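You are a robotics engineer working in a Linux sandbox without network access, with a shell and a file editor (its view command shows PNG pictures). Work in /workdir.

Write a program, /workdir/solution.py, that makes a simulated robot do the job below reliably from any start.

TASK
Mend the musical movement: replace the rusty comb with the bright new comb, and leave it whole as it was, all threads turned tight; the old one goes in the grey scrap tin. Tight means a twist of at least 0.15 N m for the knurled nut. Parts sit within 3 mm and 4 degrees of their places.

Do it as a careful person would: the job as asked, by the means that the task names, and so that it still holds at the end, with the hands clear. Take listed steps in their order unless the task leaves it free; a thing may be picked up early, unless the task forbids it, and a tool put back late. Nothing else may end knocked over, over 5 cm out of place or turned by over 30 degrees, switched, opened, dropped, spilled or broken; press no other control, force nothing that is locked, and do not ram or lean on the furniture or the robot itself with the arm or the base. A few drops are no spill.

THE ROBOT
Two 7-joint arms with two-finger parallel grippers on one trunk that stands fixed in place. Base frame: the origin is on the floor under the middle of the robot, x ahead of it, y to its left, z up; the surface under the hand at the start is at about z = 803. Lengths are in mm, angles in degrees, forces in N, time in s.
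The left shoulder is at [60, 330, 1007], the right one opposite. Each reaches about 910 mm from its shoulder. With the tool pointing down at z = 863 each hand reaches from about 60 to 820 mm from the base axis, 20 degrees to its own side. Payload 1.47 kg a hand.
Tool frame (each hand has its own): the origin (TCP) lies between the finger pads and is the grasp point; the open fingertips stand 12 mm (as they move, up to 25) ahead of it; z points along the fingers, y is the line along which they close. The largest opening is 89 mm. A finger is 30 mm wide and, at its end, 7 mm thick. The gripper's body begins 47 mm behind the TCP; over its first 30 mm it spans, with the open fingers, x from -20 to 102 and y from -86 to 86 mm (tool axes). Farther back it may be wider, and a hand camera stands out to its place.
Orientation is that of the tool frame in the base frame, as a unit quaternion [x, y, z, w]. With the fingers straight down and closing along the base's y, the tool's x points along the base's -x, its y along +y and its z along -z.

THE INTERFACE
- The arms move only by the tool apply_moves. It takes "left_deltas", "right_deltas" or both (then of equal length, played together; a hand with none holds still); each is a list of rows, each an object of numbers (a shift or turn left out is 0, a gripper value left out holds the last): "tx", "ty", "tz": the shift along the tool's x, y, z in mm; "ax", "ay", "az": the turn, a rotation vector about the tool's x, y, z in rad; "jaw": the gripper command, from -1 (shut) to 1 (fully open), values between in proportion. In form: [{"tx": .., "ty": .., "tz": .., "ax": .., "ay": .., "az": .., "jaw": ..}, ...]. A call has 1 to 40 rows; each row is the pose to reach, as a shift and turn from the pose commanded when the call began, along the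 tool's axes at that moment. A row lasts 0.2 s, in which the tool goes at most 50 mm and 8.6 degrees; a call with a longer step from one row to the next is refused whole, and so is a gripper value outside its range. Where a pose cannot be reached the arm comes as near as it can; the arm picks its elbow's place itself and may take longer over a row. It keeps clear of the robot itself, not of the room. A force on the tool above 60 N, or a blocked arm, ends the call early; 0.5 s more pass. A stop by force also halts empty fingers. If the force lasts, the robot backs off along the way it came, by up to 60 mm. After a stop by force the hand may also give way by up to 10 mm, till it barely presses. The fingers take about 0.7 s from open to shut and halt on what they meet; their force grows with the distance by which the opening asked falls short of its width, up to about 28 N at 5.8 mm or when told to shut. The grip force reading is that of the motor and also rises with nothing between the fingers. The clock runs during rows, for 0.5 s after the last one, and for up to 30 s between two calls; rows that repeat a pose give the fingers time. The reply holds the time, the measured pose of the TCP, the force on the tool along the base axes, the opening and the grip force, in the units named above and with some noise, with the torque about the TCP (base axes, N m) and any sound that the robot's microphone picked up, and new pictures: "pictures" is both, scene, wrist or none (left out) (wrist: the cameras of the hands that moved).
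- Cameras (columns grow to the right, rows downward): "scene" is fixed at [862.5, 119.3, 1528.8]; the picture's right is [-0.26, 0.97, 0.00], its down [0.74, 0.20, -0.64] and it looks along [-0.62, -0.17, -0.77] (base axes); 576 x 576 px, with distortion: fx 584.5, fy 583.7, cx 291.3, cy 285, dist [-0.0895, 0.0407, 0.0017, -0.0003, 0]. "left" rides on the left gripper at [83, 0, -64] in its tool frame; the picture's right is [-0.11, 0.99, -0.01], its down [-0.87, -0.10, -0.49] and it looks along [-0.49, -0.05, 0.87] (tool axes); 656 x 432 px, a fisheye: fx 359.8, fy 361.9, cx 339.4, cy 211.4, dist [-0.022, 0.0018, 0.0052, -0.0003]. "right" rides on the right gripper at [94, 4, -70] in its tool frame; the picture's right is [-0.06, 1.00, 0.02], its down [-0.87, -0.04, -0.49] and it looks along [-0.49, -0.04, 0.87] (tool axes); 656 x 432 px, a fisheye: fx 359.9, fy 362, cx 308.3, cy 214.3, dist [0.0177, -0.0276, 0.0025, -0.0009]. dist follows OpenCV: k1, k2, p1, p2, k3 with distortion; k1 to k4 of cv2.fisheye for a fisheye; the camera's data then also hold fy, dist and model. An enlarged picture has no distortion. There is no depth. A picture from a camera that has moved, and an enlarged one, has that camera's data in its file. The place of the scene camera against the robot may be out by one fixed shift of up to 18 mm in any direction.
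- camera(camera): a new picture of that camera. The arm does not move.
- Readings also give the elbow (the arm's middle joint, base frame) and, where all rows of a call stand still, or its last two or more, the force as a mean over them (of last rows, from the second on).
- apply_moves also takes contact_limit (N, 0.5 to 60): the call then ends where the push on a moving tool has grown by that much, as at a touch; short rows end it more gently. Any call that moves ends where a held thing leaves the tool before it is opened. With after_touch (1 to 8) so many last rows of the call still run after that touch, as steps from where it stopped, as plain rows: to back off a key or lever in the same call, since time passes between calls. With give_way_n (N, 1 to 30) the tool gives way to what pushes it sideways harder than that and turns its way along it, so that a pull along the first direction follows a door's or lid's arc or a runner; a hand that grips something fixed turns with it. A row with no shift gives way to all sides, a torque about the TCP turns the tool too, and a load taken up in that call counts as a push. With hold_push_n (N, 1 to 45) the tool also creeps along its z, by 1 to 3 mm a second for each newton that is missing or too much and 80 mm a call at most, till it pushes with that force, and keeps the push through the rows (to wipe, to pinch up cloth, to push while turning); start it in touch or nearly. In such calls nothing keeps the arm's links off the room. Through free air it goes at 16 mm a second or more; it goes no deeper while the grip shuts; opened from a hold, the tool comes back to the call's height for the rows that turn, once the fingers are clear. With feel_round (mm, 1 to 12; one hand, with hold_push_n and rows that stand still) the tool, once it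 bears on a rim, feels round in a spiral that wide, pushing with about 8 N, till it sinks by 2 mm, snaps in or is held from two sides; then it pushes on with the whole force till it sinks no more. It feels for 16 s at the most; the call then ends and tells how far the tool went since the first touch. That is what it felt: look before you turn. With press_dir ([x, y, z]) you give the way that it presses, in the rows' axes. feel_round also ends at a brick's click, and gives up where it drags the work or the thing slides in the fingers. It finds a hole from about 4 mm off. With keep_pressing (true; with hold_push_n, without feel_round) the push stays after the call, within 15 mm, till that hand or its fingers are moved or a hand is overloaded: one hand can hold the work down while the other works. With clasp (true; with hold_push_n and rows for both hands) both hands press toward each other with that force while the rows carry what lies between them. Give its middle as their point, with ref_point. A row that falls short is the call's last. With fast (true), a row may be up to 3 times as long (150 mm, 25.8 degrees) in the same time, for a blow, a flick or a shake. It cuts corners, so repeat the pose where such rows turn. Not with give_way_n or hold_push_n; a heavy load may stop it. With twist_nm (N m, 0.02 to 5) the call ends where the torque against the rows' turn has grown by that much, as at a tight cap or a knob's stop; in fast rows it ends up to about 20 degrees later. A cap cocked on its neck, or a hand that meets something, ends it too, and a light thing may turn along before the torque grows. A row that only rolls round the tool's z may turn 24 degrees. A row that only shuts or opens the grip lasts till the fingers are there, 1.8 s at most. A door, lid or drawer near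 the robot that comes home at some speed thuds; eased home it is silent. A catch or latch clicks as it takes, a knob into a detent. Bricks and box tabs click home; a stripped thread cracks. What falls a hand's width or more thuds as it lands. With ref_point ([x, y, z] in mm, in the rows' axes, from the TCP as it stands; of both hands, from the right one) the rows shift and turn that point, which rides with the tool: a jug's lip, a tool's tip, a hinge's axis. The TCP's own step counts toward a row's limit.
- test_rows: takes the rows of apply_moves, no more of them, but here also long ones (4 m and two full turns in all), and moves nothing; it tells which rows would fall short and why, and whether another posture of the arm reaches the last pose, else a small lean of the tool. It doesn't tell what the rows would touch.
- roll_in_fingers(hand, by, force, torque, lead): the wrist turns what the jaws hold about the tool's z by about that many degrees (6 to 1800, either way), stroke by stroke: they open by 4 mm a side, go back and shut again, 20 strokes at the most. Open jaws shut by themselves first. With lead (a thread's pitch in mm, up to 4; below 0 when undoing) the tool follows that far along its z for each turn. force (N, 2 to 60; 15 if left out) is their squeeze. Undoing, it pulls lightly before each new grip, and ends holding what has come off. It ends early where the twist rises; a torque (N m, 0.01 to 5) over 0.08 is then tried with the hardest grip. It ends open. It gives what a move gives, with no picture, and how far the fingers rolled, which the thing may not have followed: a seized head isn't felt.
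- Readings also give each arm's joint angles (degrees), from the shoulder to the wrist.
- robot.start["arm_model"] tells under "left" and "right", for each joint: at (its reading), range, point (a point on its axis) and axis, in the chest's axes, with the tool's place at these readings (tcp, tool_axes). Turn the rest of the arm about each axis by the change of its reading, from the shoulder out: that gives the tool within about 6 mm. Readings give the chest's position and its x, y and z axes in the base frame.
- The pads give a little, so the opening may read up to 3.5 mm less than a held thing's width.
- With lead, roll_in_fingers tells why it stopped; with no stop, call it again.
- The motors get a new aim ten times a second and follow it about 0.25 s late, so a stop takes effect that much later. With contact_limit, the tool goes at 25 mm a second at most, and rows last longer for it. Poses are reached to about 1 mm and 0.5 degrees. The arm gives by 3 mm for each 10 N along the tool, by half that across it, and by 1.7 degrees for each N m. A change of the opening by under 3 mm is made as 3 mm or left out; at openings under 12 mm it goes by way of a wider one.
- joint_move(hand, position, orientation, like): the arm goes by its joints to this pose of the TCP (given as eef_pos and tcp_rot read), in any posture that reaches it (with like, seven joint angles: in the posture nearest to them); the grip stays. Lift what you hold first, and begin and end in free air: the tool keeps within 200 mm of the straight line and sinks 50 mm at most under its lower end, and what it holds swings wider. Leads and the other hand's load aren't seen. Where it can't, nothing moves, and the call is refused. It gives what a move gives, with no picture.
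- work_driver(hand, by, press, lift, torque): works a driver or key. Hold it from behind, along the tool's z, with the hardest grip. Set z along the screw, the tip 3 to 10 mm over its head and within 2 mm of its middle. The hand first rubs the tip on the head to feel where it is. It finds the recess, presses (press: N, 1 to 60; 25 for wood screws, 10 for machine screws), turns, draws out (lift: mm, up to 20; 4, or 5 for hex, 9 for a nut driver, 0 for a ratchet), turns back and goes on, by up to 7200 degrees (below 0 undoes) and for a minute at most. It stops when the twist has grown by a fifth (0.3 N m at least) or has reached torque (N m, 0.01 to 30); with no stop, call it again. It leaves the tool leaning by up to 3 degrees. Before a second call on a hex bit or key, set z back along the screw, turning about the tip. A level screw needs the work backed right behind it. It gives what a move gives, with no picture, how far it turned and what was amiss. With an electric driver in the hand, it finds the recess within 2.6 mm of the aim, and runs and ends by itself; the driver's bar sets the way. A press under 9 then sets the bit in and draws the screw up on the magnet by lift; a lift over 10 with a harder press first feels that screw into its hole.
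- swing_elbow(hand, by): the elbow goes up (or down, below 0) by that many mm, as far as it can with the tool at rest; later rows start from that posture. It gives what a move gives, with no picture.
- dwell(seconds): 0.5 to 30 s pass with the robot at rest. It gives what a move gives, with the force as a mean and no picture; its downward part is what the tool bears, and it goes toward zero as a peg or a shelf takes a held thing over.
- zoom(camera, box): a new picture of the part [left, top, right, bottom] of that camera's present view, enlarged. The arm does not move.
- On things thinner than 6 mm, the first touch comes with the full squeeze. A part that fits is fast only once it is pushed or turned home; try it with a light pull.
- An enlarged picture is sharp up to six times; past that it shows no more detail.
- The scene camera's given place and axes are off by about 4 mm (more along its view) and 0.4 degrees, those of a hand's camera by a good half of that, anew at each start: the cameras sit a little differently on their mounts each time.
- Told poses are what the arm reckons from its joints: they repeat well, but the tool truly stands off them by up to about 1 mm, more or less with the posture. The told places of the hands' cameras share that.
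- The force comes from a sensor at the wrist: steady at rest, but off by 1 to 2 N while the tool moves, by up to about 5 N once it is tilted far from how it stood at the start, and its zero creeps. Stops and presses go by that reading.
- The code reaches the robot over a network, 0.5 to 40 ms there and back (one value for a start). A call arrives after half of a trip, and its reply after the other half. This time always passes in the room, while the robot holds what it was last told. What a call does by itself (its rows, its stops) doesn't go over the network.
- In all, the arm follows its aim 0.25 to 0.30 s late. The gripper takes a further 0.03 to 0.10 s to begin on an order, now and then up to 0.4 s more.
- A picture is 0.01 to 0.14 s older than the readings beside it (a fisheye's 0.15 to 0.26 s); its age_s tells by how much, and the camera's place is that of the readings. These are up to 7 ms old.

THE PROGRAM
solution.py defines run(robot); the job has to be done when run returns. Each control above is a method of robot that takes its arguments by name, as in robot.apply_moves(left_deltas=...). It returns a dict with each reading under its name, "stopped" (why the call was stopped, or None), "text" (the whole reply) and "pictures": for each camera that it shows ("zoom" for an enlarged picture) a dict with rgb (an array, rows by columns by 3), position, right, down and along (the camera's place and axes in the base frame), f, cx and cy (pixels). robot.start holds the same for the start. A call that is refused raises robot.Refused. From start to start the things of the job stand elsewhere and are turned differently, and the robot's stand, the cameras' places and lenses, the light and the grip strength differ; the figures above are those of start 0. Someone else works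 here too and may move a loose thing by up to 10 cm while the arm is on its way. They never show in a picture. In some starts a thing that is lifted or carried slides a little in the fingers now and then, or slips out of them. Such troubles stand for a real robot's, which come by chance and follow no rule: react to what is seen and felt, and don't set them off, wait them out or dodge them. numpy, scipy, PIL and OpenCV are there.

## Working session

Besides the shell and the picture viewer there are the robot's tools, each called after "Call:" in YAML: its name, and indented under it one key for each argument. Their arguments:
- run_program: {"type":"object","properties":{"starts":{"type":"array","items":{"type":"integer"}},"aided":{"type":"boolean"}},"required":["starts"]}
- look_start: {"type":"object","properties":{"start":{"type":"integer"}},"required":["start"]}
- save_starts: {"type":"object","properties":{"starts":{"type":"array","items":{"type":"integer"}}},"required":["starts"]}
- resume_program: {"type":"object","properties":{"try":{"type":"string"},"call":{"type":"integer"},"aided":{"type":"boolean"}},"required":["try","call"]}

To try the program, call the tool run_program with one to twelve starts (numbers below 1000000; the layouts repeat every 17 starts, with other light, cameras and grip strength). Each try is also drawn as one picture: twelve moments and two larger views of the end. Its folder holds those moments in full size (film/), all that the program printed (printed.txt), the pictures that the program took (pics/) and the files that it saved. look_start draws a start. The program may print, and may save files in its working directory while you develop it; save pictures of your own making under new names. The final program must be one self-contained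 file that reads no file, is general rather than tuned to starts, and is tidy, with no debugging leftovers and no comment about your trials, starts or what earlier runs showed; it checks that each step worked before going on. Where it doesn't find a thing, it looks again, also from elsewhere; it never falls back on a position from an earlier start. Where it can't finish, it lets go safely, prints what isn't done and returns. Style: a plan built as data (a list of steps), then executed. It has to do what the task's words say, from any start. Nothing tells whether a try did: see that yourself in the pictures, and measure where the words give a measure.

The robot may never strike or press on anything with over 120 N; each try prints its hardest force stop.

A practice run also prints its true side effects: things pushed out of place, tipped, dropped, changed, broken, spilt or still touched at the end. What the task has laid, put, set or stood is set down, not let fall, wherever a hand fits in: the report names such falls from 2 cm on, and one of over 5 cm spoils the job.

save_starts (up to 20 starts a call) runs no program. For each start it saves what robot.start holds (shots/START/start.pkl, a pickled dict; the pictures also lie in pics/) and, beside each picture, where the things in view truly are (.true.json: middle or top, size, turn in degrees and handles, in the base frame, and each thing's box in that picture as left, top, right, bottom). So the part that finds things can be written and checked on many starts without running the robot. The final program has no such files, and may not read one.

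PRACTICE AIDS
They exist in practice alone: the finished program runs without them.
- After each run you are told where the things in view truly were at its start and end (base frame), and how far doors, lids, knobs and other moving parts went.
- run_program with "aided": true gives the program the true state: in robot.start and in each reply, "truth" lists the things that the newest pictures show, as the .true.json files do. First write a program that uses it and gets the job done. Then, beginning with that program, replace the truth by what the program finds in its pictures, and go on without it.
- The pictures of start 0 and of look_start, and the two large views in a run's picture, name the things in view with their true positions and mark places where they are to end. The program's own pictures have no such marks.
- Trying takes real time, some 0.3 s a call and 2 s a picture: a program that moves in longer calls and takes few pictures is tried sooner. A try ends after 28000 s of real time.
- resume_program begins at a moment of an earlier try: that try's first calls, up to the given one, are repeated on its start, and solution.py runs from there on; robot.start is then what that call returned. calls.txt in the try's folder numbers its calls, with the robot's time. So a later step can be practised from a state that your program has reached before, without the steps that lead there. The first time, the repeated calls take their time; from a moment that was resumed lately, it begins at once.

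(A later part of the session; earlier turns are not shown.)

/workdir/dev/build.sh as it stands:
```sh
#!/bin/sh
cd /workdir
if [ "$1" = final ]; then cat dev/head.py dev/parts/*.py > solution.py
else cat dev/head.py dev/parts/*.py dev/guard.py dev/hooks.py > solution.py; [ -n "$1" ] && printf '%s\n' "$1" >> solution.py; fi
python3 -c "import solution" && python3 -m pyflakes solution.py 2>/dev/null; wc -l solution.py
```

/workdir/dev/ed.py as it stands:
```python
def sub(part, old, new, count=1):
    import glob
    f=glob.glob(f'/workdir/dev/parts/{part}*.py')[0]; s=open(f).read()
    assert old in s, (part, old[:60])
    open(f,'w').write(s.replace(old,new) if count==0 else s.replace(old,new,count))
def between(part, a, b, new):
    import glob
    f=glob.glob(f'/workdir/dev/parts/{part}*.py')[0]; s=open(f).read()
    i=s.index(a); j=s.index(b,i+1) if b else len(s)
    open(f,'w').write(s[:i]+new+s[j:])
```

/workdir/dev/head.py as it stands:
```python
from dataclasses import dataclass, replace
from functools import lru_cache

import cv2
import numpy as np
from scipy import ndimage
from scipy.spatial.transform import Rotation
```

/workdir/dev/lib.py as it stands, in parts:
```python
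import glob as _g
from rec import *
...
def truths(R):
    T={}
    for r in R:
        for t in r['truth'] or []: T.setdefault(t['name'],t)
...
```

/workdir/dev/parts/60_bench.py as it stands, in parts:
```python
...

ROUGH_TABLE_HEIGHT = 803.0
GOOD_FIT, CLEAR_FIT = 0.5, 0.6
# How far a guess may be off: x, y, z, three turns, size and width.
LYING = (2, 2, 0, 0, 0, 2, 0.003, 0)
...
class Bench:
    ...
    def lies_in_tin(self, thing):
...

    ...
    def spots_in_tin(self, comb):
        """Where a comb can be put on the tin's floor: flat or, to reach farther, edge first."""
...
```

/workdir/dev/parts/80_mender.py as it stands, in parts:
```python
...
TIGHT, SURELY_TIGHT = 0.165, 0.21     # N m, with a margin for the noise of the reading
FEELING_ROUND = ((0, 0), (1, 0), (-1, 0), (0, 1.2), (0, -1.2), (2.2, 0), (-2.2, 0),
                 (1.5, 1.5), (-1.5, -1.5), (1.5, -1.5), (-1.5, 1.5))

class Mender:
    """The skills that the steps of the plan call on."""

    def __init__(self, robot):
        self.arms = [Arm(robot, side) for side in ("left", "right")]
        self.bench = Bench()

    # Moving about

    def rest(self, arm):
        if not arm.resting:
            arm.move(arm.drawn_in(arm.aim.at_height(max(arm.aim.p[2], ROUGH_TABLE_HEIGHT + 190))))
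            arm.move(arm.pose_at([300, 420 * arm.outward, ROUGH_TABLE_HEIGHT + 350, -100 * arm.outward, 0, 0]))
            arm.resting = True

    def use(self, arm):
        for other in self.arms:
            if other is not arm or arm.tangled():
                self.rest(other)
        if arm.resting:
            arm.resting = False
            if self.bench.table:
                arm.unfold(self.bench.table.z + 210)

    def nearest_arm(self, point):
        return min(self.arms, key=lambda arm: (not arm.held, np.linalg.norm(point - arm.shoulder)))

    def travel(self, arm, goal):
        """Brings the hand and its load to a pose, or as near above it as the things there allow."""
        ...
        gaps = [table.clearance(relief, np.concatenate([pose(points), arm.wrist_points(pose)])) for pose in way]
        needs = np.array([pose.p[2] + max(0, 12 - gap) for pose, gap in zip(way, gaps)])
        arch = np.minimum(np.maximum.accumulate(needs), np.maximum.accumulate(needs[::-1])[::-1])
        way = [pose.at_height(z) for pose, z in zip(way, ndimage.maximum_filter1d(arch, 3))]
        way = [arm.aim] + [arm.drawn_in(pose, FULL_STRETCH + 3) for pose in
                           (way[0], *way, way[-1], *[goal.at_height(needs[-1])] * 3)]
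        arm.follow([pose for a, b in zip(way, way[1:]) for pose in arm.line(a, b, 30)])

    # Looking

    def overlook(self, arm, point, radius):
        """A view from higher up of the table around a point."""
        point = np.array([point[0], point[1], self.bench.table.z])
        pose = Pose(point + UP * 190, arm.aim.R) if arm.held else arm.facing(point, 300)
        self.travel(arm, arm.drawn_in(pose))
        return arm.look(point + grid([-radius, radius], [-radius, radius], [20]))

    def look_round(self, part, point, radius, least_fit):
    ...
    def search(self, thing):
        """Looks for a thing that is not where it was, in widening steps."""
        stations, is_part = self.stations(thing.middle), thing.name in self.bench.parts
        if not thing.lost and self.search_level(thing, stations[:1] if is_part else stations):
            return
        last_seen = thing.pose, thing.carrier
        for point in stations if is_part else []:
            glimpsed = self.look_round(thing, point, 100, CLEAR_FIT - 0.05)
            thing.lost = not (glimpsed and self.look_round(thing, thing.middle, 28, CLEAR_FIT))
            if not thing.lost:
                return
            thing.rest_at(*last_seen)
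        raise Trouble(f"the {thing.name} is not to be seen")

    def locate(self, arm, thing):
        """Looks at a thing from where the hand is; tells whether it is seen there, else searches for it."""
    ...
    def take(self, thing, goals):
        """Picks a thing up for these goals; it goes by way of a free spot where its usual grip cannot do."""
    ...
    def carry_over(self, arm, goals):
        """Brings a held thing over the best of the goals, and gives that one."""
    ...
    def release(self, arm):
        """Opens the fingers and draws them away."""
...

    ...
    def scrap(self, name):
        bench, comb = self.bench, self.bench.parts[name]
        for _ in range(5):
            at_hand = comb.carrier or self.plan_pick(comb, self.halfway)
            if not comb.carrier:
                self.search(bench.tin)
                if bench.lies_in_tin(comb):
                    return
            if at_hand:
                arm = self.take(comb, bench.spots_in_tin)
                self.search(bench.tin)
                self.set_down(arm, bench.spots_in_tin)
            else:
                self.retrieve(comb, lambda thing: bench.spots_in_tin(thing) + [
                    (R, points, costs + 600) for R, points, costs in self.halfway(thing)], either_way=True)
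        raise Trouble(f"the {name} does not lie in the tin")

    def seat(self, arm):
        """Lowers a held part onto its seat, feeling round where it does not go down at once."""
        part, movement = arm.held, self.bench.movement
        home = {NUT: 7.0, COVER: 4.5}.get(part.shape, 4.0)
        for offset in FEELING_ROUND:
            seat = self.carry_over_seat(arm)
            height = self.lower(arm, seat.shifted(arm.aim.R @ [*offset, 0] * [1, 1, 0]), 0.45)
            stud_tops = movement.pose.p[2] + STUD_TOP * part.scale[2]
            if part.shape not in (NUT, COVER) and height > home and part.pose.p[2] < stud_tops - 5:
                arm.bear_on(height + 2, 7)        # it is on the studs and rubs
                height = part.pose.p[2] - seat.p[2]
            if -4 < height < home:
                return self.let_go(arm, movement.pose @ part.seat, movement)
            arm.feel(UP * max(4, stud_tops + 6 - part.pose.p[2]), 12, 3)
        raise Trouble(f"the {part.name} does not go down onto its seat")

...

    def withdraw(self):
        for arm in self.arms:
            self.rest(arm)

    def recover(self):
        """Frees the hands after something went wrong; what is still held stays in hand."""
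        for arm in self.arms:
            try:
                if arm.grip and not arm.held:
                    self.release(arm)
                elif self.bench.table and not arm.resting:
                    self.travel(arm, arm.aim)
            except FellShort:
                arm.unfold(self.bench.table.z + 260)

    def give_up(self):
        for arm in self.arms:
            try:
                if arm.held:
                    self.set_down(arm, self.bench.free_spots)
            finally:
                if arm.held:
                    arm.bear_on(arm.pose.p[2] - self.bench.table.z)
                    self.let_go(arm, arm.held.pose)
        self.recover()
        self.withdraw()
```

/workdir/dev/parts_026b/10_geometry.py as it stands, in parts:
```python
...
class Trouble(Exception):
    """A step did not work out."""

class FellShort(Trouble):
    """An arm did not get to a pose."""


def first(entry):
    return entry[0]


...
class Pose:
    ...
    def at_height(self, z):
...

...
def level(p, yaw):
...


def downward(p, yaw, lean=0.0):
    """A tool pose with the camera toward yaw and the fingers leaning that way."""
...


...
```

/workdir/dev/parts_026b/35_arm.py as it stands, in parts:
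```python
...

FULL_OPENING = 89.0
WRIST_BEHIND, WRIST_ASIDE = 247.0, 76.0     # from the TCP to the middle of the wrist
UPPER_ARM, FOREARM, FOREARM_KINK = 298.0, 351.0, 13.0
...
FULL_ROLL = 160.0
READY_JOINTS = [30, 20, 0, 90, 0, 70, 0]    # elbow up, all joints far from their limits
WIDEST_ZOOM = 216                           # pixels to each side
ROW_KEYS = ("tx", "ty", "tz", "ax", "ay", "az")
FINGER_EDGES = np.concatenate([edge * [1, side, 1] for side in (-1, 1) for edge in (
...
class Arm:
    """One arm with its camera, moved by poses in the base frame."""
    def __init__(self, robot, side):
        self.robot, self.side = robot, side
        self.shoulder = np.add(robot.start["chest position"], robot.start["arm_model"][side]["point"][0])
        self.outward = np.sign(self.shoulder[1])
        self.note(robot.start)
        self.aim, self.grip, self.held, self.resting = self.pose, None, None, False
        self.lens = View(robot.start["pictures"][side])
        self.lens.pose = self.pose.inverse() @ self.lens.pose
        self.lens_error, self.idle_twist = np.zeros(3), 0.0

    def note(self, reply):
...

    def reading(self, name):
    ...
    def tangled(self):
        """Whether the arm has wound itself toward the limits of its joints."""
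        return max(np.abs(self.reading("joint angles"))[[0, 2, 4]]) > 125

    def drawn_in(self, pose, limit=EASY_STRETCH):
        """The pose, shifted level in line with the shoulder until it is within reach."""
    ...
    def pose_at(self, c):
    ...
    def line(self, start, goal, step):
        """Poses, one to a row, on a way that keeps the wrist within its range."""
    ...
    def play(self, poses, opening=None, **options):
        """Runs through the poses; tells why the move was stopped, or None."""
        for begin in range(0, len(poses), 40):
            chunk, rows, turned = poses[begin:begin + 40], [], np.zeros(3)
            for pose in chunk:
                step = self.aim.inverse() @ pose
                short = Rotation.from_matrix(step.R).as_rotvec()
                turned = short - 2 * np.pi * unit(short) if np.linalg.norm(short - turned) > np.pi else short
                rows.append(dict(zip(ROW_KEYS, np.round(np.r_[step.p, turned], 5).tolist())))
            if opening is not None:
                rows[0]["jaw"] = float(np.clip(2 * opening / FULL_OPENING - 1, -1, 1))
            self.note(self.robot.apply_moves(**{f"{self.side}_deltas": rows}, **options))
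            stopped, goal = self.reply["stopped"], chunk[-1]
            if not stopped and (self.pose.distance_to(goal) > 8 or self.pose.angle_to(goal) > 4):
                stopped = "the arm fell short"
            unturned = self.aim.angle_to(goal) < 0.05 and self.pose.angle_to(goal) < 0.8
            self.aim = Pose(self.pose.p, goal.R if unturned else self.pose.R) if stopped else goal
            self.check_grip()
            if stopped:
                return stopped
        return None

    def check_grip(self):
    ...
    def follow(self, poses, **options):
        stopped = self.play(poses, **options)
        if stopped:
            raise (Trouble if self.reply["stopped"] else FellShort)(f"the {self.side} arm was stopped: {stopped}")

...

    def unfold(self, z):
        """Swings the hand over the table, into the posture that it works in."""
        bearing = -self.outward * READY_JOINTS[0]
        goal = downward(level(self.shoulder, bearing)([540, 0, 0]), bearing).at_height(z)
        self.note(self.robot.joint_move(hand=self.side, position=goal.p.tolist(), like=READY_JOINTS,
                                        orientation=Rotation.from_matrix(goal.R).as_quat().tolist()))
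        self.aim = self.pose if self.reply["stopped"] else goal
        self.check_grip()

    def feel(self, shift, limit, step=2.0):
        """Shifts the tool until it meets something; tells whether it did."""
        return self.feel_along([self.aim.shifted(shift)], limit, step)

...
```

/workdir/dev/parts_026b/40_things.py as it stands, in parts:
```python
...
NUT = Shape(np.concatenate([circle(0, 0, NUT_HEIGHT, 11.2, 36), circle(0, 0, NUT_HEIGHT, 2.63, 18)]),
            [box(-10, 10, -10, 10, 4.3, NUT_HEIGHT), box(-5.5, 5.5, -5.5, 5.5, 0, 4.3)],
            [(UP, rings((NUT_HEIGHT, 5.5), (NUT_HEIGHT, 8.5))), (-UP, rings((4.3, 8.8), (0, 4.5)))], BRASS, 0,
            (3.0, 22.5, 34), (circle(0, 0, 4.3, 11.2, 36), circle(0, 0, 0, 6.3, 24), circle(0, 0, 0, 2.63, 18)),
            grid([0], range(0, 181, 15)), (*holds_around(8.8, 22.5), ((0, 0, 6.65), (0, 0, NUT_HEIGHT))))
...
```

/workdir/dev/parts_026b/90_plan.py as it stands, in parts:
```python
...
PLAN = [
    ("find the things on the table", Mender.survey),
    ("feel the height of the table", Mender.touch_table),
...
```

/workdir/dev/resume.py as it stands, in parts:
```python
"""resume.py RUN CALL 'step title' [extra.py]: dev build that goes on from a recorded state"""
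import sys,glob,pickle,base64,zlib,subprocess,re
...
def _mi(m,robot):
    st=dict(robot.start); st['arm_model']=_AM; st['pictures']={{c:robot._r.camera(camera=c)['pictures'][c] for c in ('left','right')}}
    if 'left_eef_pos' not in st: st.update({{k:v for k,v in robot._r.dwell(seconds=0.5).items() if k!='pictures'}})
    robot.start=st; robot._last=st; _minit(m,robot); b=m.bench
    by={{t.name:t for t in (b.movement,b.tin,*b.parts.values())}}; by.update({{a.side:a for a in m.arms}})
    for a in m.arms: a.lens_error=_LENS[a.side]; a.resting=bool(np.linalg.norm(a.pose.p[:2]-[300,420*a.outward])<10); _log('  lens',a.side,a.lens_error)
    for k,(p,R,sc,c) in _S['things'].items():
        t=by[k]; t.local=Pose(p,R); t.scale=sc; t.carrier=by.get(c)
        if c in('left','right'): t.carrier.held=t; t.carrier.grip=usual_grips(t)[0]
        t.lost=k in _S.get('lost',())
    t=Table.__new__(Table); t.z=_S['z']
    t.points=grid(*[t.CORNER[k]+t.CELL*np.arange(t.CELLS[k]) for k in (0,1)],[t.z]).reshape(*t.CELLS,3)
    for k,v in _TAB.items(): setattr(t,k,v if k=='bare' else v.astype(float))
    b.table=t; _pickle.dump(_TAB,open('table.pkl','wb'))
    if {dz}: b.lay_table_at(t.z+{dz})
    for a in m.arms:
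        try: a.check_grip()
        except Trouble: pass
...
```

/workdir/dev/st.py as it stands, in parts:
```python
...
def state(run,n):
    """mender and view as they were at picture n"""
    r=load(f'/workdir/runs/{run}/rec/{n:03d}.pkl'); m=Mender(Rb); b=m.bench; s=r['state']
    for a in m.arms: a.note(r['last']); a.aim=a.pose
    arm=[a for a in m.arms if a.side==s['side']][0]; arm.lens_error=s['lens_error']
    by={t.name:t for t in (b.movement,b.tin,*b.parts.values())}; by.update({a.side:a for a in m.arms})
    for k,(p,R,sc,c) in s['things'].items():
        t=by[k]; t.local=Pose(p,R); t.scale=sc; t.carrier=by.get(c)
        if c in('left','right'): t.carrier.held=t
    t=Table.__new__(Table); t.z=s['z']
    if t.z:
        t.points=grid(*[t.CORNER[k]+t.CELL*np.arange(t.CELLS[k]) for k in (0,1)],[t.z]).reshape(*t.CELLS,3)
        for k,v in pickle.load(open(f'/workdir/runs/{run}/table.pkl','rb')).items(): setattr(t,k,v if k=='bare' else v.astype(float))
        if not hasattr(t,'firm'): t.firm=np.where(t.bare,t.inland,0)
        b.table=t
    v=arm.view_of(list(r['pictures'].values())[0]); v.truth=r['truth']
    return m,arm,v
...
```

```bash
cd /workdir/dev; python3 - <<'E'
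from ed import *
between('10_geometry','class FellShort','def first','')
sub('35_arm','''READY_JOINTS = [30, 20, 0, 90, 0, 70, 0]    # elbow up, all joints far from their limits
''','''READY_JOINTS = [30, 20, 0, 90, 0, 70, 0]    # elbow up, all joints far from their limits
RESTING_JOINTS = [10, -45, 0, 118, 0, 100, -90]
''')
sub('35_arm','self.lens_error, self.idle_twist = np.zeros(3), 0.0','self.lens_error, self.idle_twist, self.fell_short = np.zeros(3), 0.0, False')
sub('35_arm','return max(np.abs(self.reading("joint angles"))','return self.fell_short or max(np.abs(self.reading("joint angles"))')
sub('35_arm','''                stopped = "the arm fell short"''','''                stopped, self.fell_short = "it fell short", True''')
sub('35_arm','raise (Trouble if self.reply["stopped"] else FellShort)(','raise Trouble(')
between('35_arm','    def unfold','    def feel(','''    def swing_to(self, goal, joints):
        """Goes to a pose by its joints, into the posture nearest to the given one."""
        self.note(self.robot.joint_move(hand=self.side, position=goal.p.tolist(), like=joints,
                                        orientation=Rotation.from_matrix(goal.R).as_quat().tolist()))
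        self.aim, self.fell_short = self.pose if self.reply["stopped"] else goal, False
        self.check_grip()

    def rest(self):
        """Takes the hand up and out of the way."""
        if self.resting:
            return
        raised = self.drawn_in(self.aim.at_height(max(self.aim.p[2], ROUGH_TABLE_HEIGHT + 190)))
        aside = self.pose_at([300, 420 * self.outward, ROUGH_TABLE_HEIGHT + 350, -100 * self.outward, 0, 0])
        self.play(self.line(self.aim, raised, 35) + [raised] * 2)
        if self.tangled() or self.play(self.line(self.aim, aside, 35) + [aside] * 2):
            self.swing_to(aside, RESTING_JOINTS)
        self.resting = True

    def get_ready(self):
        """Brings a resting or tangled arm over the table, into the posture that it works in."""
        if self.tangled():
            self.rest()
        if self.resting:
            self.resting, bearing = False, -self.outward * READY_JOINTS[0]
            ahead = downward(level(self.shoulder, bearing)([540, 0, 0]), bearing)
            self.swing_to(ahead.at_height(ROUGH_TABLE_HEIGHT + 215), READY_JOINTS)

''')
sub('60_bench','''ROUGH_TABLE_HEIGHT = 803.0
''','')
sub('35_arm','''FULL_OPENING = 89.0
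''','''ROUGH_TABLE_HEIGHT = 803.0
FULL_OPENING = 89.0
''')
between('80_mender','    def rest(self','    def nearest_arm','''    def use(self, arm):
        for other in self.arms:
            if other is not arm:
                other.rest()
        arm.get_ready()

''')
between('80_mender','    def withdraw','    def give_up','''    def withdraw(self):
        for arm in self.arms:
            arm.rest()

    def recover(self):
        """Frees the hands after something went wrong; what is still held stays in hand."""
        for arm in self.arms:
            if arm.grip and not arm.held:
                self.release(arm)
            elif self.bench.table and not arm.resting:
                self.travel(arm, arm.aim)

''')
sub('90_plan','''    ("find the things''','''    ("take the hands out of the way", Mender.withdraw),
    ("find the things''')
between('80_mender','FEELING_ROUND =','class Mender','''FEELING_ROUND = ((0, 0), (-1, 0), (1, 0), (0, 1.2), (0, -1.2), (-2.2, 0), (2.2, 0),
                 (1.5, 1.5), (-1.5, -1.5), (1.5, -1.5), (-1.5, 1.5))
NUT_BIAS = -0.6                       # a nut hangs a little askew between the pads


''')
sub('80_mender','''        for offset in FEELING_ROUND:
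''','''        for offset in np.add(FEELING_ROUND, [NUT_BIAS * (part.shape is NUT), 0]):
''')
sub('80_mender','''            if not comb.carrier:
                self.search(bench.tin)
                if bench.lies_in_tin(comb):
                    return
            if at_hand:
                arm = self.take(comb, bench.spots_in_tin)
                self.search(bench.tin)
''','''            if comb.carrier not in self.arms:
                self.search(bench.tin)
                if bench.lies_in_tin(comb):
                    return
            if at_hand:
                arm = self.take(comb, bench.spots_in_tin)
                self.carry_over(arm, bench.spots_in_tin(comb))
                self.locate(arm, bench.tin)
''')
E
sh build.sh final; grep -h "inhand" ../runs/026_start18[3478]/log.txt | grep "nut True" | cut -c1-170 | head -12;  grep -h -B1 "lower .* nut" ../runs/026_start18[48]/log.txt | grep "see movement" | cut -c1-150 | head -8
```

```text
1874 solution.py
274   see second nut True 0.81 0.81 0.80 0.16 0.18 0.38 (647.3 125.2 884.2 y120.9 t0.4) hue -1.18 inhand (-0.7 0.0 28.9 y-140.1 t0.8) ERR -0.4 -0.9 0.2 y-174 T0
359   see first nut True 0.76 0.76 0.76 0.20 0.17 0.43 (632.2 70.0 885.0 y121.2 t0.3) hue -1.19 inhand (0.3 -0.0 27.5 y-139.6 t0.2) ERR -0.4 -1.2 0.0 y49 T0
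368   see first nut True 0.77 0.77 0.77 0.17 0.19 0.42 (633.2 70.3 885.4 y121.2 t0.4) hue -1.17 inhand (0.3 -0.1 27.3 y-139.6 t0.3) ERR -0.5 -0.9 0.4 y49 T0
377   see first nut True 0.77 0.77 0.77 0.19 0.18 0.43 (633.4 70.2 885.0 y121.2 t0.5) hue -1.18 inhand (0.3 -0.0 27.5 y-139.6 t0.4) ERR -0.3 -0.9 1.0 y49 T0
434   see second nut True 0.91 0.28 0.91 0.20 0.23 0.42 (615.1 -37.9 875.7 y89.6 t0.3) hue -0.61 inhand (0.1 0.3 28.4 y-60.1 t0.3) ERR -0.3 1.4 -0.3 y-167 T0
442   see second nut True 0.91 0.91 0.91 0.21 0.18 0.41 (614.4 -36.8 876.4 y89.6 t0.5) hue -0.61 inhand (0.1 0.4 28.3 y-60.1 t0.4) ERR -0.5 0.5 -0.6 y-167 T0
449   see second nut True 0.91 0.91 0.91 0.19 0.26 0.44 (615.2 -36.3 876.0 y89.2 t0.1) hue -0.60 inhand (0.0 0.3 28.0 y-60.1 t0.6) ERR -0.3 1.0 -0.0 y-167 T1
537   see first nut True 0.94 0.94 0.94 0.18 0.21 0.42 (564.0 -22.7 876.1 y74.9 t0.3) hue -0.59 inhand (0.1 0.2 28.4 y-39.7 t0.7) ERR -0.7 0.8 0.1 y-172 T0
550   see first nut True 0.94 0.94 0.94 0.21 0.18 0.42 (564.7 -22.9 877.1 y74.4 t0.3) hue -0.60 inhand (0.1 0.5 28.2 y-39.7 t0.7) ERR 0.3 1.1 0.1 y-173 T1
561   see first nut True 0.94 0.94 0.94 0.22 0.12 0.43 (563.8 -23.0 876.2 y74.4 t0.1) hue -0.59 inhand (0.0 0.4 28.2 y-39.7 t0.9) ERR -0.4 1.5 0.2 y-173 T0
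258   see second nut True 0.94 0.94 0.94 0.20 0.19 0.40 (546.0 66.8 882.5 y88.6 t0.1) hue -0.99 inhand (-0.6 -0.0 28.0 y-119.9 t0.4) ERR 0.1 -0.2 0.5 y-50 T0
343   see first nut True 0.94 0.94 0.94 0.16 0.15 0.40 (506.6 30.0 882.9 y103.9 t0.3) hue -0.98 inhand (-0.2 0.0 28.5 y-139.7 t0.1) ERR -0.3 -0.3 -0.1 y-48 T0
435   see movement True 0.91 0.91 (583.4 -52.4 797.5 y164.5 t0.0) hue -0.70  ERR 0.3 1.7 0.5 y-1 T0
443   see movement True 0.90 0.90 (583.6 -52.3 797.5 y164.4 t0.0) hue -0.71  ERR 0.5 1.6 0.5 y-1 T0
450   see movement True 0.90 0.90 (583.3 -52.5 797.5 y164.5 t0.0) hue -0.71  ERR 0.1 1.7 0.5 y-1 T0
538   see movement True 0.85 0.85 (583.3 -52.7 797.5 y164.3 t0.0) hue -0.71  ERR 0.2 1.5 0.5 y-1 T0
551   see movement True 0.85 0.85 (583.4 -53.2 797.5 y164.3 t0.0) hue -0.74  ERR -0.0 1.0 0.5 y-1 T0
562   see movement True 0.86 0.86 (583.1 -53.0 797.5 y164.4 t0.0) hue -0.72  ERR -0.2 1.3 0.5 y-1 T0
277   see movement True 0.78 0.78 (622.0 105.6 800.7 y-77.6 t0.0) hue -1.25  ERR 1.1 0.2 -0.3 y0 T0
284   see movement True 0.76 0.76 (621.9 105.9 800.7 y-77.6 t0.0) hue -1.21  ERR 0.9 0.2 -0.3 y0 T0
```

```bash
cd /workdir/dev; python3 - <<'E'
from ed import *
sub('80_mender','# a nut hangs a little askew between the pads',"# along the tool's x: a nut finds its stud best from that side")
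sub('80_mender','self.travel(arm, arm.aim)','self.rise(arm)',0)
sub('80_mender','''    # Looking
''','''    def rise(self, arm):
        self.use(arm)
        self.travel(arm, arm.aim)

    # Looking
''')
s=open('resume.py').read()
s=s.replace("    b.table=t; _pickle","    if not hasattr(t,'firm'): t.firm=np.where(t.bare,t.inland,0)\n    b.table=t; _pickle"); open('resume.py','w').write(s)
E
sh build.sh 'CALLS, SECS = 1300, 3600'; grep -n "truth" guard.py | cut -c1-160
```

```text
1967 solution.py
8:        s.start = robot.start; s.Refused = robot.Refused; s.tag = ''; s.state = None; s.truth = None; s.toolx = None; s._last = robot.start
12:            s.truth = rep.get('truth')
14:            _pickle.dump(dict(pictures=pics, truth=rep.get('truth'), tag=s.tag, state=s.state, last={k: v for k, v in s._last.items() if k not in ('pictures'
```

Call:
run_program:
  starts: [194,195,196,197,198,199,200,201,202,203,204,205]
  aided: false

```text
start 194: the program crashed; ended at 104 s after 38 calls; force stops 0; side effects: none; picture: runs/028_start194/film.png
truly, at the start (base frame, mm): bright new comb middle [508.0, -32.0, 806.0], turned -118.0 degrees; brass clamp bar middle [643.0, 76.0, 856.0], turned -113.0 degrees; clear dust cover middle [666.0, 67.0, 865.0], turned -113.0 degrees; knurled nut middle [654.0, 102.0, 867.0], turned -180.0 degrees; knurled nut middle [633.0, 51.0, 867.0], turned -113.0 degrees; rusty comb middle [652.0, 73.0, 846.0], turned -113.0 degrees; scrap tin top [587.0, -126.0, 804.0], turned 46.0 degrees; musical movement middle [666.0, 67.0, 836.0], turned -113.0 degrees; grey scrap tin middle [587.0, -126.0, 811.0], turned 46.0 degrees
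truly, at the end (base frame, mm): bright new comb middle [508.0, -32.0, 806.0], turned -118.0 degrees; brass clamp bar middle [643.0, 76.0, 856.0], turned -113.0 degrees; clear dust cover middle [666.0, 67.0, 865.0], turned -113.0 degrees; knurled nut middle [654.0, 102.0, 867.0], turned -180.0 degrees; knurled nut middle [633.0, 51.0, 867.0], turned -113.0 degrees; rusty comb middle [652.0, 73.0, 846.0], turned -113.0 degrees; scrap tin top [587.0, -126.0, 804.0], turned 46.0 degrees; musical movement middle [666.0, 67.0, 836.0], turned -113.0 degrees; plant jug middle [832.0, -46.0, 861.0], turned -82.0 degrees; grey scrap tin middle [587.0, -126.0, 811.0], turned 46.0 degrees; long gas lighter middle [700.0, -215.0, 813.0], turned -132.0 degrees; lighter trigger middle [722.0, -191.0, 831.0], slid to -0.0 (shut 0.0, open 3.0); music box crank middle [929.0, 51.0, 825.0], turned to -0.0 degrees (shut 0.0, open 360.0); candle snuffer middle [820.0, -237.0, 820.0], turned -144.0 degrees; music box lid middle [1047.0, 61.0, 878.0], turned to -0.0 degrees (shut 0.0, open 100.0); walnut music box middle [1047.0, 59.0, 836.0], turned -176.0 degrees
truly, parts that move: lighter trigger slides from 0 (shut) to 3 (open) mm: -0 at the start, -0 to -0 on the way, -0 at the end; music box crank turns from 0 (shut) to 360 (open) degrees: -0 at the start, -0 to -0 on the way, -0 at the end; music box lid turns from 0 (shut) to 100 (open) degrees: -0 at the start, -0 to -0 on the way, -0 at the end; typewriter stop key slides from 0 (shut) to 12 (open) mm: -0 at the start, -0 to -0 on the way, -0 at the end
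Traceback (most recent call last):
  File "solution.py", line 1963, in run
    _run(_G)
    ~~~~^^^^
  File "solution.py", line 1874, in run
    if not carry_out(robot, mender, *step):
           ~~~~~~~~~^^^^^^^^^^^^^^^^^^^^^^
  File "solution.py", line 1955, in carry_out
    return _carry_out(robot, mender, title, *a)
  File "solution.py", line 1864, in carry_out
    skill(mender, *arguments)
    ~~~~~^^^^^^^^^^^^^^^^^^^^
  File "solution.py", line 1753, in set_aside
    self.set_down(self.take(part, self.parking), self.parking)
                  ~~~~~~~~~^^^^^^^^^^^^^^^^^^^^
  File "solution.py", line 1569, in take
    if self.still_there(arm, thing):
       ~~~~~~~~~~~~~~~~^^^^^^^^^^^^
  File "solution.py", line 1493, in still_there
    return self.locate(arm, thing) and expected.distance_to(thing.pose) < 8
           ~~~~~~~~~~~^^^^^^^^^^^^
  File "solution.py", line 1435, in locate
    if not bench.recognise(view, base):
           ~~~~~~~~~~~~~~~^^^^^^^^^^^^
  File "solution.py", line 1915, in g
    r = f(*a, **k); after(r, *a, **k); return r
  File "solution.py", line 970, in recognise
    share, pose = self.best_fit(view, thing, guesses or [thing.pose], radius, turns, spread)
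                  ~~~~~~~~~~~~~^^^^^^^^^^^^^^^^^^^^^^^^^^^^^^^^^^^^^^^^^^^^^^^^^^^^^^^^^^^^^
  File "solution.py", line 965, in best_fit
    return max(fits[fits[0][0] < CLEAR_FIT:], key=first, default=(0, None))[:2]
               ~~~~^^^^^^^^^^^^^^^^^^^^^^^^^
TypeError: slice indices must be integers or None or have an __index__ method

start 195: the program crashed; ended at 109 s after 38 calls; force stops 0; side effects: none; picture: runs/028_start195/film.png
truly, at the start (base frame, mm): bright new comb middle [448.0, 48.0, 813.0], turned 7.0 degrees; brass clamp bar middle [675.0, 58.0, 862.0], turned -156.0 degrees; clear dust cover middle [685.0, 36.0, 871.0], turned -156.0 degrees; knurled nut middle [700.0, 69.0, 873.0], turned -156.0 degrees; knurled nut middle [651.0, 47.0, 873.0], turned 174.0 degrees; rusty comb middle [679.0, 49.0, 853.0], turned -156.0 degrees; scrap tin top [506.0, -73.0, 811.0], turned -171.0 degrees; lighter trigger middle [521.0, -193.0, 837.0], slid to -0.0 (shut 0.0, open 3.0); grey scrap tin middle [506.0, -73.0, 818.0], turned -171.0 degrees; long gas lighter middle [489.0, -198.0, 819.0], turned -170.0 degrees; musical movement middle [685.0, 36.0, 842.0], turned -156.0 degrees
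truly, at the end (base frame, mm): bright new comb middle [448.0, 48.0, 813.0], turned 7.0 degrees; brass clamp bar middle [675.0, 58.0, 862.0], turned -156.0 degrees; clear dust cover middle [685.0, 36.0, 871.0], turned -156.0 degrees; knurled nut middle [700.0, 69.0, 873.0], turned -156.0 degrees; knurled nut middle [651.0, 47.0, 873.0], turned 174.0 degrees; rusty comb middle [679.0, 49.0, 853.0], turned -156.0 degrees; scrap tin top [506.0, -73.0, 811.0], turned -171.0 degrees; musical movement middle [685.0, 36.0, 842.0], turned -156.0 degrees; grey scrap tin middle [506.0, -73.0, 818.0], turned -171.0 degrees; music box crank middle [834.0, -145.0, 832.0], turned to -0.0 degrees (shut 0.0, open 360.0); plant jug middle [779.0, -210.0, 867.0], turned -82.0 degrees; long gas lighter middle [489.0, -198.0, 819.0], turned -170.0 degrees; lighter trigger middle [521.0, -193.0, 837.0], slid to -0.0 (shut 0.0, open 3.0); music box lid middle [957.0, -153.0, 888.0], turned to -0.0 degrees (shut 0.0, open 100.0); walnut music box middle [957.0, -156.0, 844.0], turned 175.0 degrees; candle snuffer middle [614.0, -303.0, 824.0], turned -156.0 degrees
truly, parts that move: lighter trigger slides from 0 (shut) to 3 (open) mm: -0 at the start, -0 to -0 on the way, -0 at the end; music box crank turns from 0 (shut) to 360 (open) degrees: -0 at the start, -0 to -0 on the way, -0 at the end; music box lid turns from 0 (shut) to 100 (open) degrees: -0 at the start, -0 to -0 on the way, -0 at the end
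Traceback (most recent call last):
  File "solution.py", line 1963, in run
    _run(_G)
    ~~~~^^^^
  File "solution.py", line 1874, in run
    if not carry_out(robot, mender, *step):
           ~~~~~~~~~^^^^^^^^^^^^^^^^^^^^^^
  File "solution.py", line 1955, in carry_out
    return _carry_out(robot, mender, title, *a)
  File "solution.py", line 1864, in carry_out
    skill(mender, *arguments)
    ~~~~~^^^^^^^^^^^^^^^^^^^^
  File "solution.py", line 1753, in set_aside
    self.set_down(self.take(part, self.parking), self.parking)
                  ~~~~~~~~~^^^^^^^^^^^^^^^^^^^^
  File "solution.py", line 1569, in take
    if self.still_there(arm, thing):
       ~~~~~~~~~~~~~~~~^^^^^^^^^^^^
  File "solution.py", line 1493, in still_there
    return self.locate(arm, thing) and expected.distance_to(thing.pose) < 8
           ~~~~~~~~~~~^^^^^^^^^^^^
  File "solution.py", line 1435, in locate
    if not bench.recognise(view, base):
           ~~~~~~~~~~~~~~~^^^^^^^^^^^^
  File "solution.py", line 1915, in g
    r = f(*a, **k); after(r, *a, **k); return r
  File "solution.py", line 970, in recognise
    share, pose = self.best_fit(view, thing, guesses or [thing.pose], radius, turns, spread)
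                  ~~~~~~~~~~~~~^^^^^^^^^^^^^^^^^^^^^^^^^^^^^^^^^^^^^^^^^^^^^^^^^^^^^^^^^^^^^
  File "solution.py", line 965, in best_fit
    return max(fits[fits[0][0] < CLEAR_FIT:], key=first, default=(0, None))[:2]
               ~~~~^^^^^^^^^^^^^^^^^^^^^^^^^
TypeError: slice indices must be integers or None or have an __index__ method

start 196: the program crashed; ended at 98 s after 35 calls; force stops 0; side effects: none; picture: runs/028_start196/film.png
truly, at the start (base frame, mm): bright new comb middle [327.0, 55.0, 808.0], turned 160.0 degrees; brass clamp bar middle [553.0, 13.0, 855.0], turned -174.0 degrees; clear dust cover middle [556.0, -10.0, 864.0], turned -174.0 degrees; knurled nut middle [579.0, 16.0, 865.0], turned -174.0 degrees; knurled nut middle [527.0, 10.0, 866.0], turned -14.0 degrees; rusty comb middle [554.0, 3.0, 846.0], turned -174.0 degrees; scrap tin top [347.0, -52.0, 806.0], turned 179.0 degrees; lighter trigger middle [382.0, -181.0, 832.0], slid to -0.0 (shut 0.0, open 3.0); plant jug middle [551.0, -213.0, 862.0], turned -105.0 degrees; long gas lighter middle [351.0, -182.0, 814.0], turned -178.0 degrees; candle snuffer middle [369.0, -257.0, 820.0], turned 177.0 degrees; grey scrap tin middle [347.0, -52.0, 812.0], turned 179.0 degrees; pillar candle middle [365.0, -353.0, 849.0], turned -158.0 degrees; musical movement middle [556.0, -10.0, 836.0], turned -174.0 degrees; music box crank middle [606.0, -288.0, 826.0], turned to -0.0 degrees (shut 0.0, open 360.0); music box lid middle [724.0, -276.0, 879.0], turned to -0.0 degrees (shut 0.0, open 100.0)
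truly, at the end (base frame, mm): bright new comb middle [327.0, 55.0, 808.0], turned 160.0 degrees; brass clamp bar middle [553.0, 13.0, 855.0], turned -174.0 degrees; clear dust cover middle [556.0, -10.0, 864.0], turned -174.0 degrees; knurled nut middle [579.0, 16.0, 865.0], turned -174.0 degrees; knurled nut middle [527.0, 10.0, 866.0], turned -14.0 degrees; rusty comb middle [554.0, 3.0, 846.0], turned -174.0 degrees; scrap tin top [347.0, -52.0, 806.0], turned 179.0 degrees; musical movement middle [556.0, -10.0, 836.0], turned -174.0 degrees; plant jug middle [551.0, -213.0, 862.0], turned -105.0 degrees; grey scrap tin middle [347.0, -52.0, 812.0], turned 179.0 degrees; long gas lighter middle [351.0, -182.0, 814.0], turned -178.0 degrees; lighter trigger middle [382.0, -181.0, 832.0], slid to -0.0 (shut 0.0, open 3.0); music box crank middle [606.0, -288.0, 826.0], turned to -0.0 degrees (shut 0.0, open 360.0); music box lid middle [724.0, -276.0, 879.0], turned to -0.0 degrees (shut 0.0, open 100.0); candle snuffer middle [369.0, -257.0, 820.0], turned 177.0 degrees; walnut music box middle [724.0, -279.0, 837.0], turned -176.0 degrees
truly, parts that move: lighter trigger slides from 0 (shut) to 3 (open) mm: -0 at the start, -0 to -0 on the way, -0 at the end; music box crank turns from 0 (shut) to 360 (open) degrees: -0 at the start, -0 to -0 on the way, -0 at the end; music box lid turns from 0 (shut) to 100 (open) degrees: -0 at the start, -0 to -0 on the way, -0 at the end; typewriter 0 key slides from 0 (shut) to 11 (open) mm: -0 at the start, -0 to -0 on the way, -0 at the end; typewriter P key slides from 0 (shut) to 11 (open) mm: -0 at the start, -0 to -0 on the way, -0 at the end; typewriter O key slides from 0 (shut) to 11 (open) mm: -0 at the start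, -0 to -0 on the way, -0 at the end
Traceback (most recent call last):
  File "solution.py", line 1963, in run
    _run(_G)
    ~~~~^^^^
  File "solution.py", line 1874, in run
    if not carry_out(robot, mender, *step):
           ~~~~~~~~~^^^^^^^^^^^^^^^^^^^^^^
  File "solution.py", line 1955, in carry_out
    return _carry_out(robot, mender, title, *a)
  File "solution.py", line 1864, in carry_out
    skill(mender, *arguments)
    ~~~~~^^^^^^^^^^^^^^^^^^^^
  File "solution.py", line 1753, in set_aside
    self.set_down(self.take(part, self.parking), self.parking)
                  ~~~~~~~~~^^^^^^^^^^^^^^^^^^^^
  File "solution.py", line 1569, in take
    if self.still_there(arm, thing):
       ~~~~~~~~~~~~~~~~^^^^^^^^^^^^
  File "solution.py", line 1493, in still_there
    return self.locate(arm, thing) and expected.distance_to(thing.pose) < 8
           ~~~~~~~~~~~^^^^^^^^^^^^
  File "solution.py", line 1435, in locate
    if not bench.recognise(view, base):
           ~~~~~~~~~~~~~~~^^^^^^^^^^^^
  File "solution.py", line 1915, in g
    r = f(*a, **k); after(r, *a, **k); return r
  File "solution.py", line 970, in recognise
    share, pose = self.best_fit(view, thing, guesses or [thing.pose], radius, turns, spread)
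                  ~~~~~~~~~~~~~^^^^^^^^^^^^^^^^^^^^^^^^^^^^^^^^^^^^^^^^^^^^^^^^^^^^^^^^^^^^^
  File "solution.py", line 965, in best_fit
    return max(fits[fits[0][0] < CLEAR_FIT:], key=first, default=(0, None))[:2]
               ~~~~^^^^^^^^^^^^^^^^^^^^^^^^^
TypeError: slice indices must be integers or None or have an __index__ method

start 197: the program crashed; ended at 97 s after 35 calls; force stops 0; side effects: none; picture: runs/028_start197/film.png
truly, at the start (base frame, mm): bright new comb middle [413.0, -7.0, 805.0], turned 157.0 degrees; brass clamp bar middle [563.0, -53.0, 853.0], turned 165.0 degrees; clear dust cover middle [557.0, -76.0, 861.0], turned 165.0 degrees; knurled nut middle [588.0, -60.0, 864.0], turned -91.0 degrees; knurled nut middle [537.0, -47.0, 864.0], turned -33.0 degrees; rusty comb middle [560.0, -63.0, 843.0], turned 165.0 degrees; scrap tin top [362.0, -106.0, 803.0], turned 169.0 degrees; lighter trigger middle [381.0, -238.0, 830.0], slid to -0.0 (shut 0.0, open 3.0); plant jug middle [546.0, -282.0, 860.0], turned -108.0 degrees; long gas lighter middle [351.0, -228.0, 812.0], turned 162.0 degrees; grey scrap tin middle [362.0, -106.0, 810.0], turned 169.0 degrees; candle snuffer middle [358.0, -334.0, 819.0], turned 162.0 degrees; pillar candle middle [407.0, -431.0, 850.0], turned 144.0 degrees; musical movement middle [557.0, -76.0, 833.0], turned 165.0 degrees; music box lid middle [695.0, -381.0, 879.0], turned to -0.0 degrees (shut 0.0, open 100.0); music box crank middle [589.0, -438.0, 824.0], turned to -0.0 degrees (shut 0.0, open 360.0)
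truly, at the end (base frame, mm): bright new comb middle [413.0, -7.0, 805.0], turned 157.0 degrees; brass clamp bar middle [563.0, -53.0, 853.0], turned 165.0 degrees; clear dust cover middle [557.0, -76.0, 861.0], turned 165.0 degrees; knurled nut middle [588.0, -60.0, 864.0], turned -91.0 degrees; knurled nut middle [537.0, -47.0, 864.0], turned -33.0 degrees; rusty comb middle [560.0, -63.0, 843.0], turned 165.0 degrees; scrap tin top [362.0, -106.0, 803.0], turned 169.0 degrees; musical movement middle [557.0, -76.0, 833.0], turned 165.0 degrees; plant jug middle [546.0, -282.0, 860.0], turned -108.0 degrees; grey scrap tin middle [362.0, -106.0, 810.0], turned 169.0 degrees; long gas lighter middle [351.0, -228.0, 812.0], turned 162.0 degrees; lighter trigger middle [381.0, -238.0, 830.0], slid to -0.0 (shut 0.0, open 3.0); music box lid middle [695.0, -381.0, 879.0], turned to -0.0 degrees (shut 0.0, open 100.0); candle snuffer middle [358.0, -334.0, 819.0], turned 162.0 degrees; walnut music box middle [696.0, -383.0, 836.0], turned -153.0 degrees; music box crank middle [589.0, -438.0, 824.0], turned to -0.0 degrees (shut 0.0, open 360.0)
truly, parts that move: lighter trigger slides from 0 (shut) to 3 (open) mm: -0 at the start, -0 to -0 on the way, -0 at the end; music box lid turns from 0 (shut) to 100 (open) degrees: -0 at the start, -0 to -0 on the way, -0 at the end; music box crank turns from 0 (shut) to 360 (open) degrees: -0 at the start, -0 to -0 on the way, -0 at the end; typewriter stop key slides from 0 (shut) to 11 (open) mm: -0 at the start, -0 to -0 on the way, -0 at the end; typewriter comma key slides from 0 (shut) to 11 (open) mm: -0 at the start, -0 to -0 on the way, -0 at the end; typewriter L key slides from 0 (shut) to 11 (open) mm: -0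 at the start, -0 to -0 on the way, -0 at the end; typewriter M key slides from 0 (shut) to 11 (open) mm: -0 at the start, -0 to -0 on the way, -0 at the end
Traceback (most recent call last):
  File "solution.py", line 1963, in run
    _run(_G)
    ~~~~^^^^
  File "solution.py", line 1874, in run
    if not carry_out(robot, mender, *step):
           ~~~~~~~~~^^^^^^^^^^^^^^^^^^^^^^
  File "solution.py", line 1955, in carry_out
    return _carry_out(robot, mender, title, *a)
  File "solution.py", line 1864, in carry_out
    skill(mender, *arguments)
    ~~~~~^^^^^^^^^^^^^^^^^^^^
  File "solution.py", line 1753, in set_aside
    self.set_down(self.take(part, self.parking), self.parking)
                  ~~~~~~~~~^^^^^^^^^^^^^^^^^^^^
  File "solution.py", line 1569, in take
    if self.still_there(arm, thing):
       ~~~~~~~~~~~~~~~~^^^^^^^^^^^^
  File "solution.py", line 1493, in still_there
    return self.locate(arm, thing) and expected.distance_to(thing.pose) < 8
           ~~~~~~~~~~~^^^^^^^^^^^^
  File "solution.py", line 1435, in locate
    if not bench.recognise(view, base):
           ~~~~~~~~~~~~~~~^^^^^^^^^^^^
  File "solution.py", line 1915, in g
    r = f(*a, **k); after(r, *a, **k); return r
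  File "solution.py", line 970, in recognise
    share, pose = self.best_fit(view, thing, guesses or [thing.pose], radius, turns, spread)
                  ~~~~~~~~~~~~~^^^^^^^^^^^^^^^^^^^^^^^^^^^^^^^^^^^^^^^^^^^^^^^^^^^^^^^^^^^^^
  File "solution.py", line 965, in best_fit
    return max(fits[fits[0][0] < CLEAR_FIT:], key=first, default=(0, None))[:2]
               ~~~~^^^^^^^^^^^^^^^^^^^^^^^^^
TypeError: slice indices must be integers or None or have an __index__ method

start 198: the program crashed; ended at 101 s after 35 calls; force stops 0; side effects: none; picture: runs/028_start198/film.png
truly, at the start (base frame, mm): bright new comb middle [384.0, 65.0, 800.0], turned -129.0 degrees; brass clamp bar middle [566.0, -21.0, 849.0], turned -167.0 degrees; clear dust cover middle [571.0, -44.0, 857.0], turned -167.0 degrees; knurled nut middle [591.0, -15.0, 860.0], turned 79.0 degrees; knurled nut middle [540.0, -27.0, 860.0], turned -21.0 degrees; rusty comb middle [568.0, -30.0, 839.0], turned -167.0 degrees; scrap tin top [371.0, -43.0, 799.0], turned 163.0 degrees; lighter trigger middle [390.0, -149.0, 825.0], slid to -0.0 (shut 0.0, open 3.0); long gas lighter middle [359.0, -143.0, 807.0], turned 169.0 degrees; grey scrap tin middle [371.0, -43.0, 805.0], turned 163.0 degrees; candle snuffer middle [378.0, -333.0, 813.0], turned -157.0 degrees; plant jug middle [575.0, -209.0, 855.0], turned -106.0 degrees; pillar candle middle [395.0, -433.0, 842.0], turned 151.0 degrees; musical movement middle [571.0, -44.0, 829.0], turned -167.0 degrees; pillar candle middle [330.0, -486.0, 828.0], turned -156.0 degrees
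truly, at the end (base frame, mm): bright new comb middle [384.0, 65.0, 800.0], turned -129.0 degrees; brass clamp bar middle [566.0, -21.0, 849.0], turned -167.0 degrees; clear dust cover middle [571.0, -44.0, 857.0], turned -167.0 degrees; knurled nut middle [591.0, -15.0, 860.0], turned 79.0 degrees; knurled nut middle [540.0, -27.0, 860.0], turned -21.0 degrees; rusty comb middle [568.0, -30.0, 839.0], turned -167.0 degrees; scrap tin top [371.0, -43.0, 799.0], turned 163.0 degrees; musical movement middle [571.0, -44.0, 829.0], turned -167.0 degrees; plant jug middle [575.0, -209.0, 855.0], turned -106.0 degrees; long gas lighter middle [359.0, -143.0, 807.0], turned 169.0 degrees; lighter trigger middle [390.0, -149.0, 825.0], slid to -0.0 (shut 0.0, open 3.0); grey scrap tin middle [371.0, -43.0, 805.0], turned 163.0 degrees; music box crank middle [627.0, -344.0, 820.0], turned to -0.0 degrees (shut 0.0, open 360.0); music box lid middle [748.0, -326.0, 875.0], turned to -0.0 degrees (shut 0.0, open 100.0); candle snuffer middle [378.0, -333.0, 813.0], turned -157.0 degrees; walnut music box middle [748.0, -329.0, 831.0], turned -173.0 degrees
truly, parts that move: lighter trigger slides from 0 (shut) to 3 (open) mm: -0 at the start, -0 to -0 on the way, -0 at the end; music box crank turns from 0 (shut) to 360 (open) degrees: -0 at the start, -0 to -0 on the way, -0 at the end; music box lid turns from 0 (shut) to 100 (open) degrees: -0 at the start, -0 to -0 on the way, -0 at the end; typewriter carriage slides from 0 (shut) to 145 (open) mm: 0 at the start, 0 to 0 on the way, 0 at the end; typewriter 0 key slides from 0 (shut) to 12 (open) mm: -0 at the start, -0 to -0 on the way, -0 at the end
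Traceback (most recent call last):
  File "solution.py", line 1963, in run
    _run(_G)
    ~~~~^^^^
  File "solution.py", line 1874, in run
    if not carry_out(robot, mender, *step):
           ~~~~~~~~~^^^^^^^^^^^^^^^^^^^^^^
  File "solution.py", line 1955, in carry_out
    return _carry_out(robot, mender, title, *a)
  File "solution.py", line 1864, in carry_out
    skill(mender, *arguments)
    ~~~~~^^^^^^^^^^^^^^^^^^^^
  File "solution.py", line 1753, in set_aside
    self.set_down(self.take(part, self.parking), self.parking)
                  ~~~~~~~~~^^^^^^^^^^^^^^^^^^^^
  File "solution.py", line 1569, in take
    if self.still_there(arm, thing):
       ~~~~~~~~~~~~~~~~^^^^^^^^^^^^
  File "solution.py", line 1493, in still_there
    return self.locate(arm, thing) and expected.distance_to(thing.pose) < 8
           ~~~~~~~~~~~^^^^^^^^^^^^
  File "solution.py", line 1435, in locate
    if not bench.recognise(view, base):
           ~~~~~~~~~~~~~~~^^^^^^^^^^^^
  File "solution.py", line 1915, in g
    r = f(*a, **k); after(r, *a, **k); return r
  File "solution.py", line 970, in recognise
    share, pose = self.best_fit(view, thing, guesses or [thing.pose], radius, turns, spread)
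                  ~~~~~~~~~~~~~^^^^^^^^^^^^^^^^^^^^^^^^^^^^^^^^^^^^^^^^^^^^^^^^^^^^^^^^^^^^^
  File "solution.py", line 965, in best_fit
    return max(fits[fits[0][0] < CLEAR_FIT:], key=first, default=(0, None))[:2]
               ~~~~^^^^^^^^^^^^^^^^^^^^^^^^^
TypeError: slice indices must be integers or None or have an __index__ method

start 199: the program crashed; ended at 101 s after 38 calls; force stops 0; side effects: none; picture: runs/028_start199/film.png
truly, at the start (base frame, mm): bright new comb middle [492.0, -64.0, 797.0], turned -96.0 degrees; brass clamp bar middle [662.0, 114.0, 845.0], turned -116.0 degrees; clear dust cover middle [683.0, 104.0, 854.0], turned -116.0 degrees; knurled nut middle [674.0, 138.0, 857.0], turned -100.0 degrees; knurled nut middle [650.0, 90.0, 856.0], turned 100.0 degrees; rusty comb middle [671.0, 110.0, 836.0], turned -116.0 degrees; scrap tin top [597.0, -114.0, 795.0], turned -131.0 degrees; grey scrap tin middle [597.0, -114.0, 801.0], turned -131.0 degrees; musical movement middle [683.0, 104.0, 825.0], turned -116.0 degrees; lighter trigger middle [701.0, -137.0, 821.0], slid to -0.0 (shut 0.0, open 3.0)
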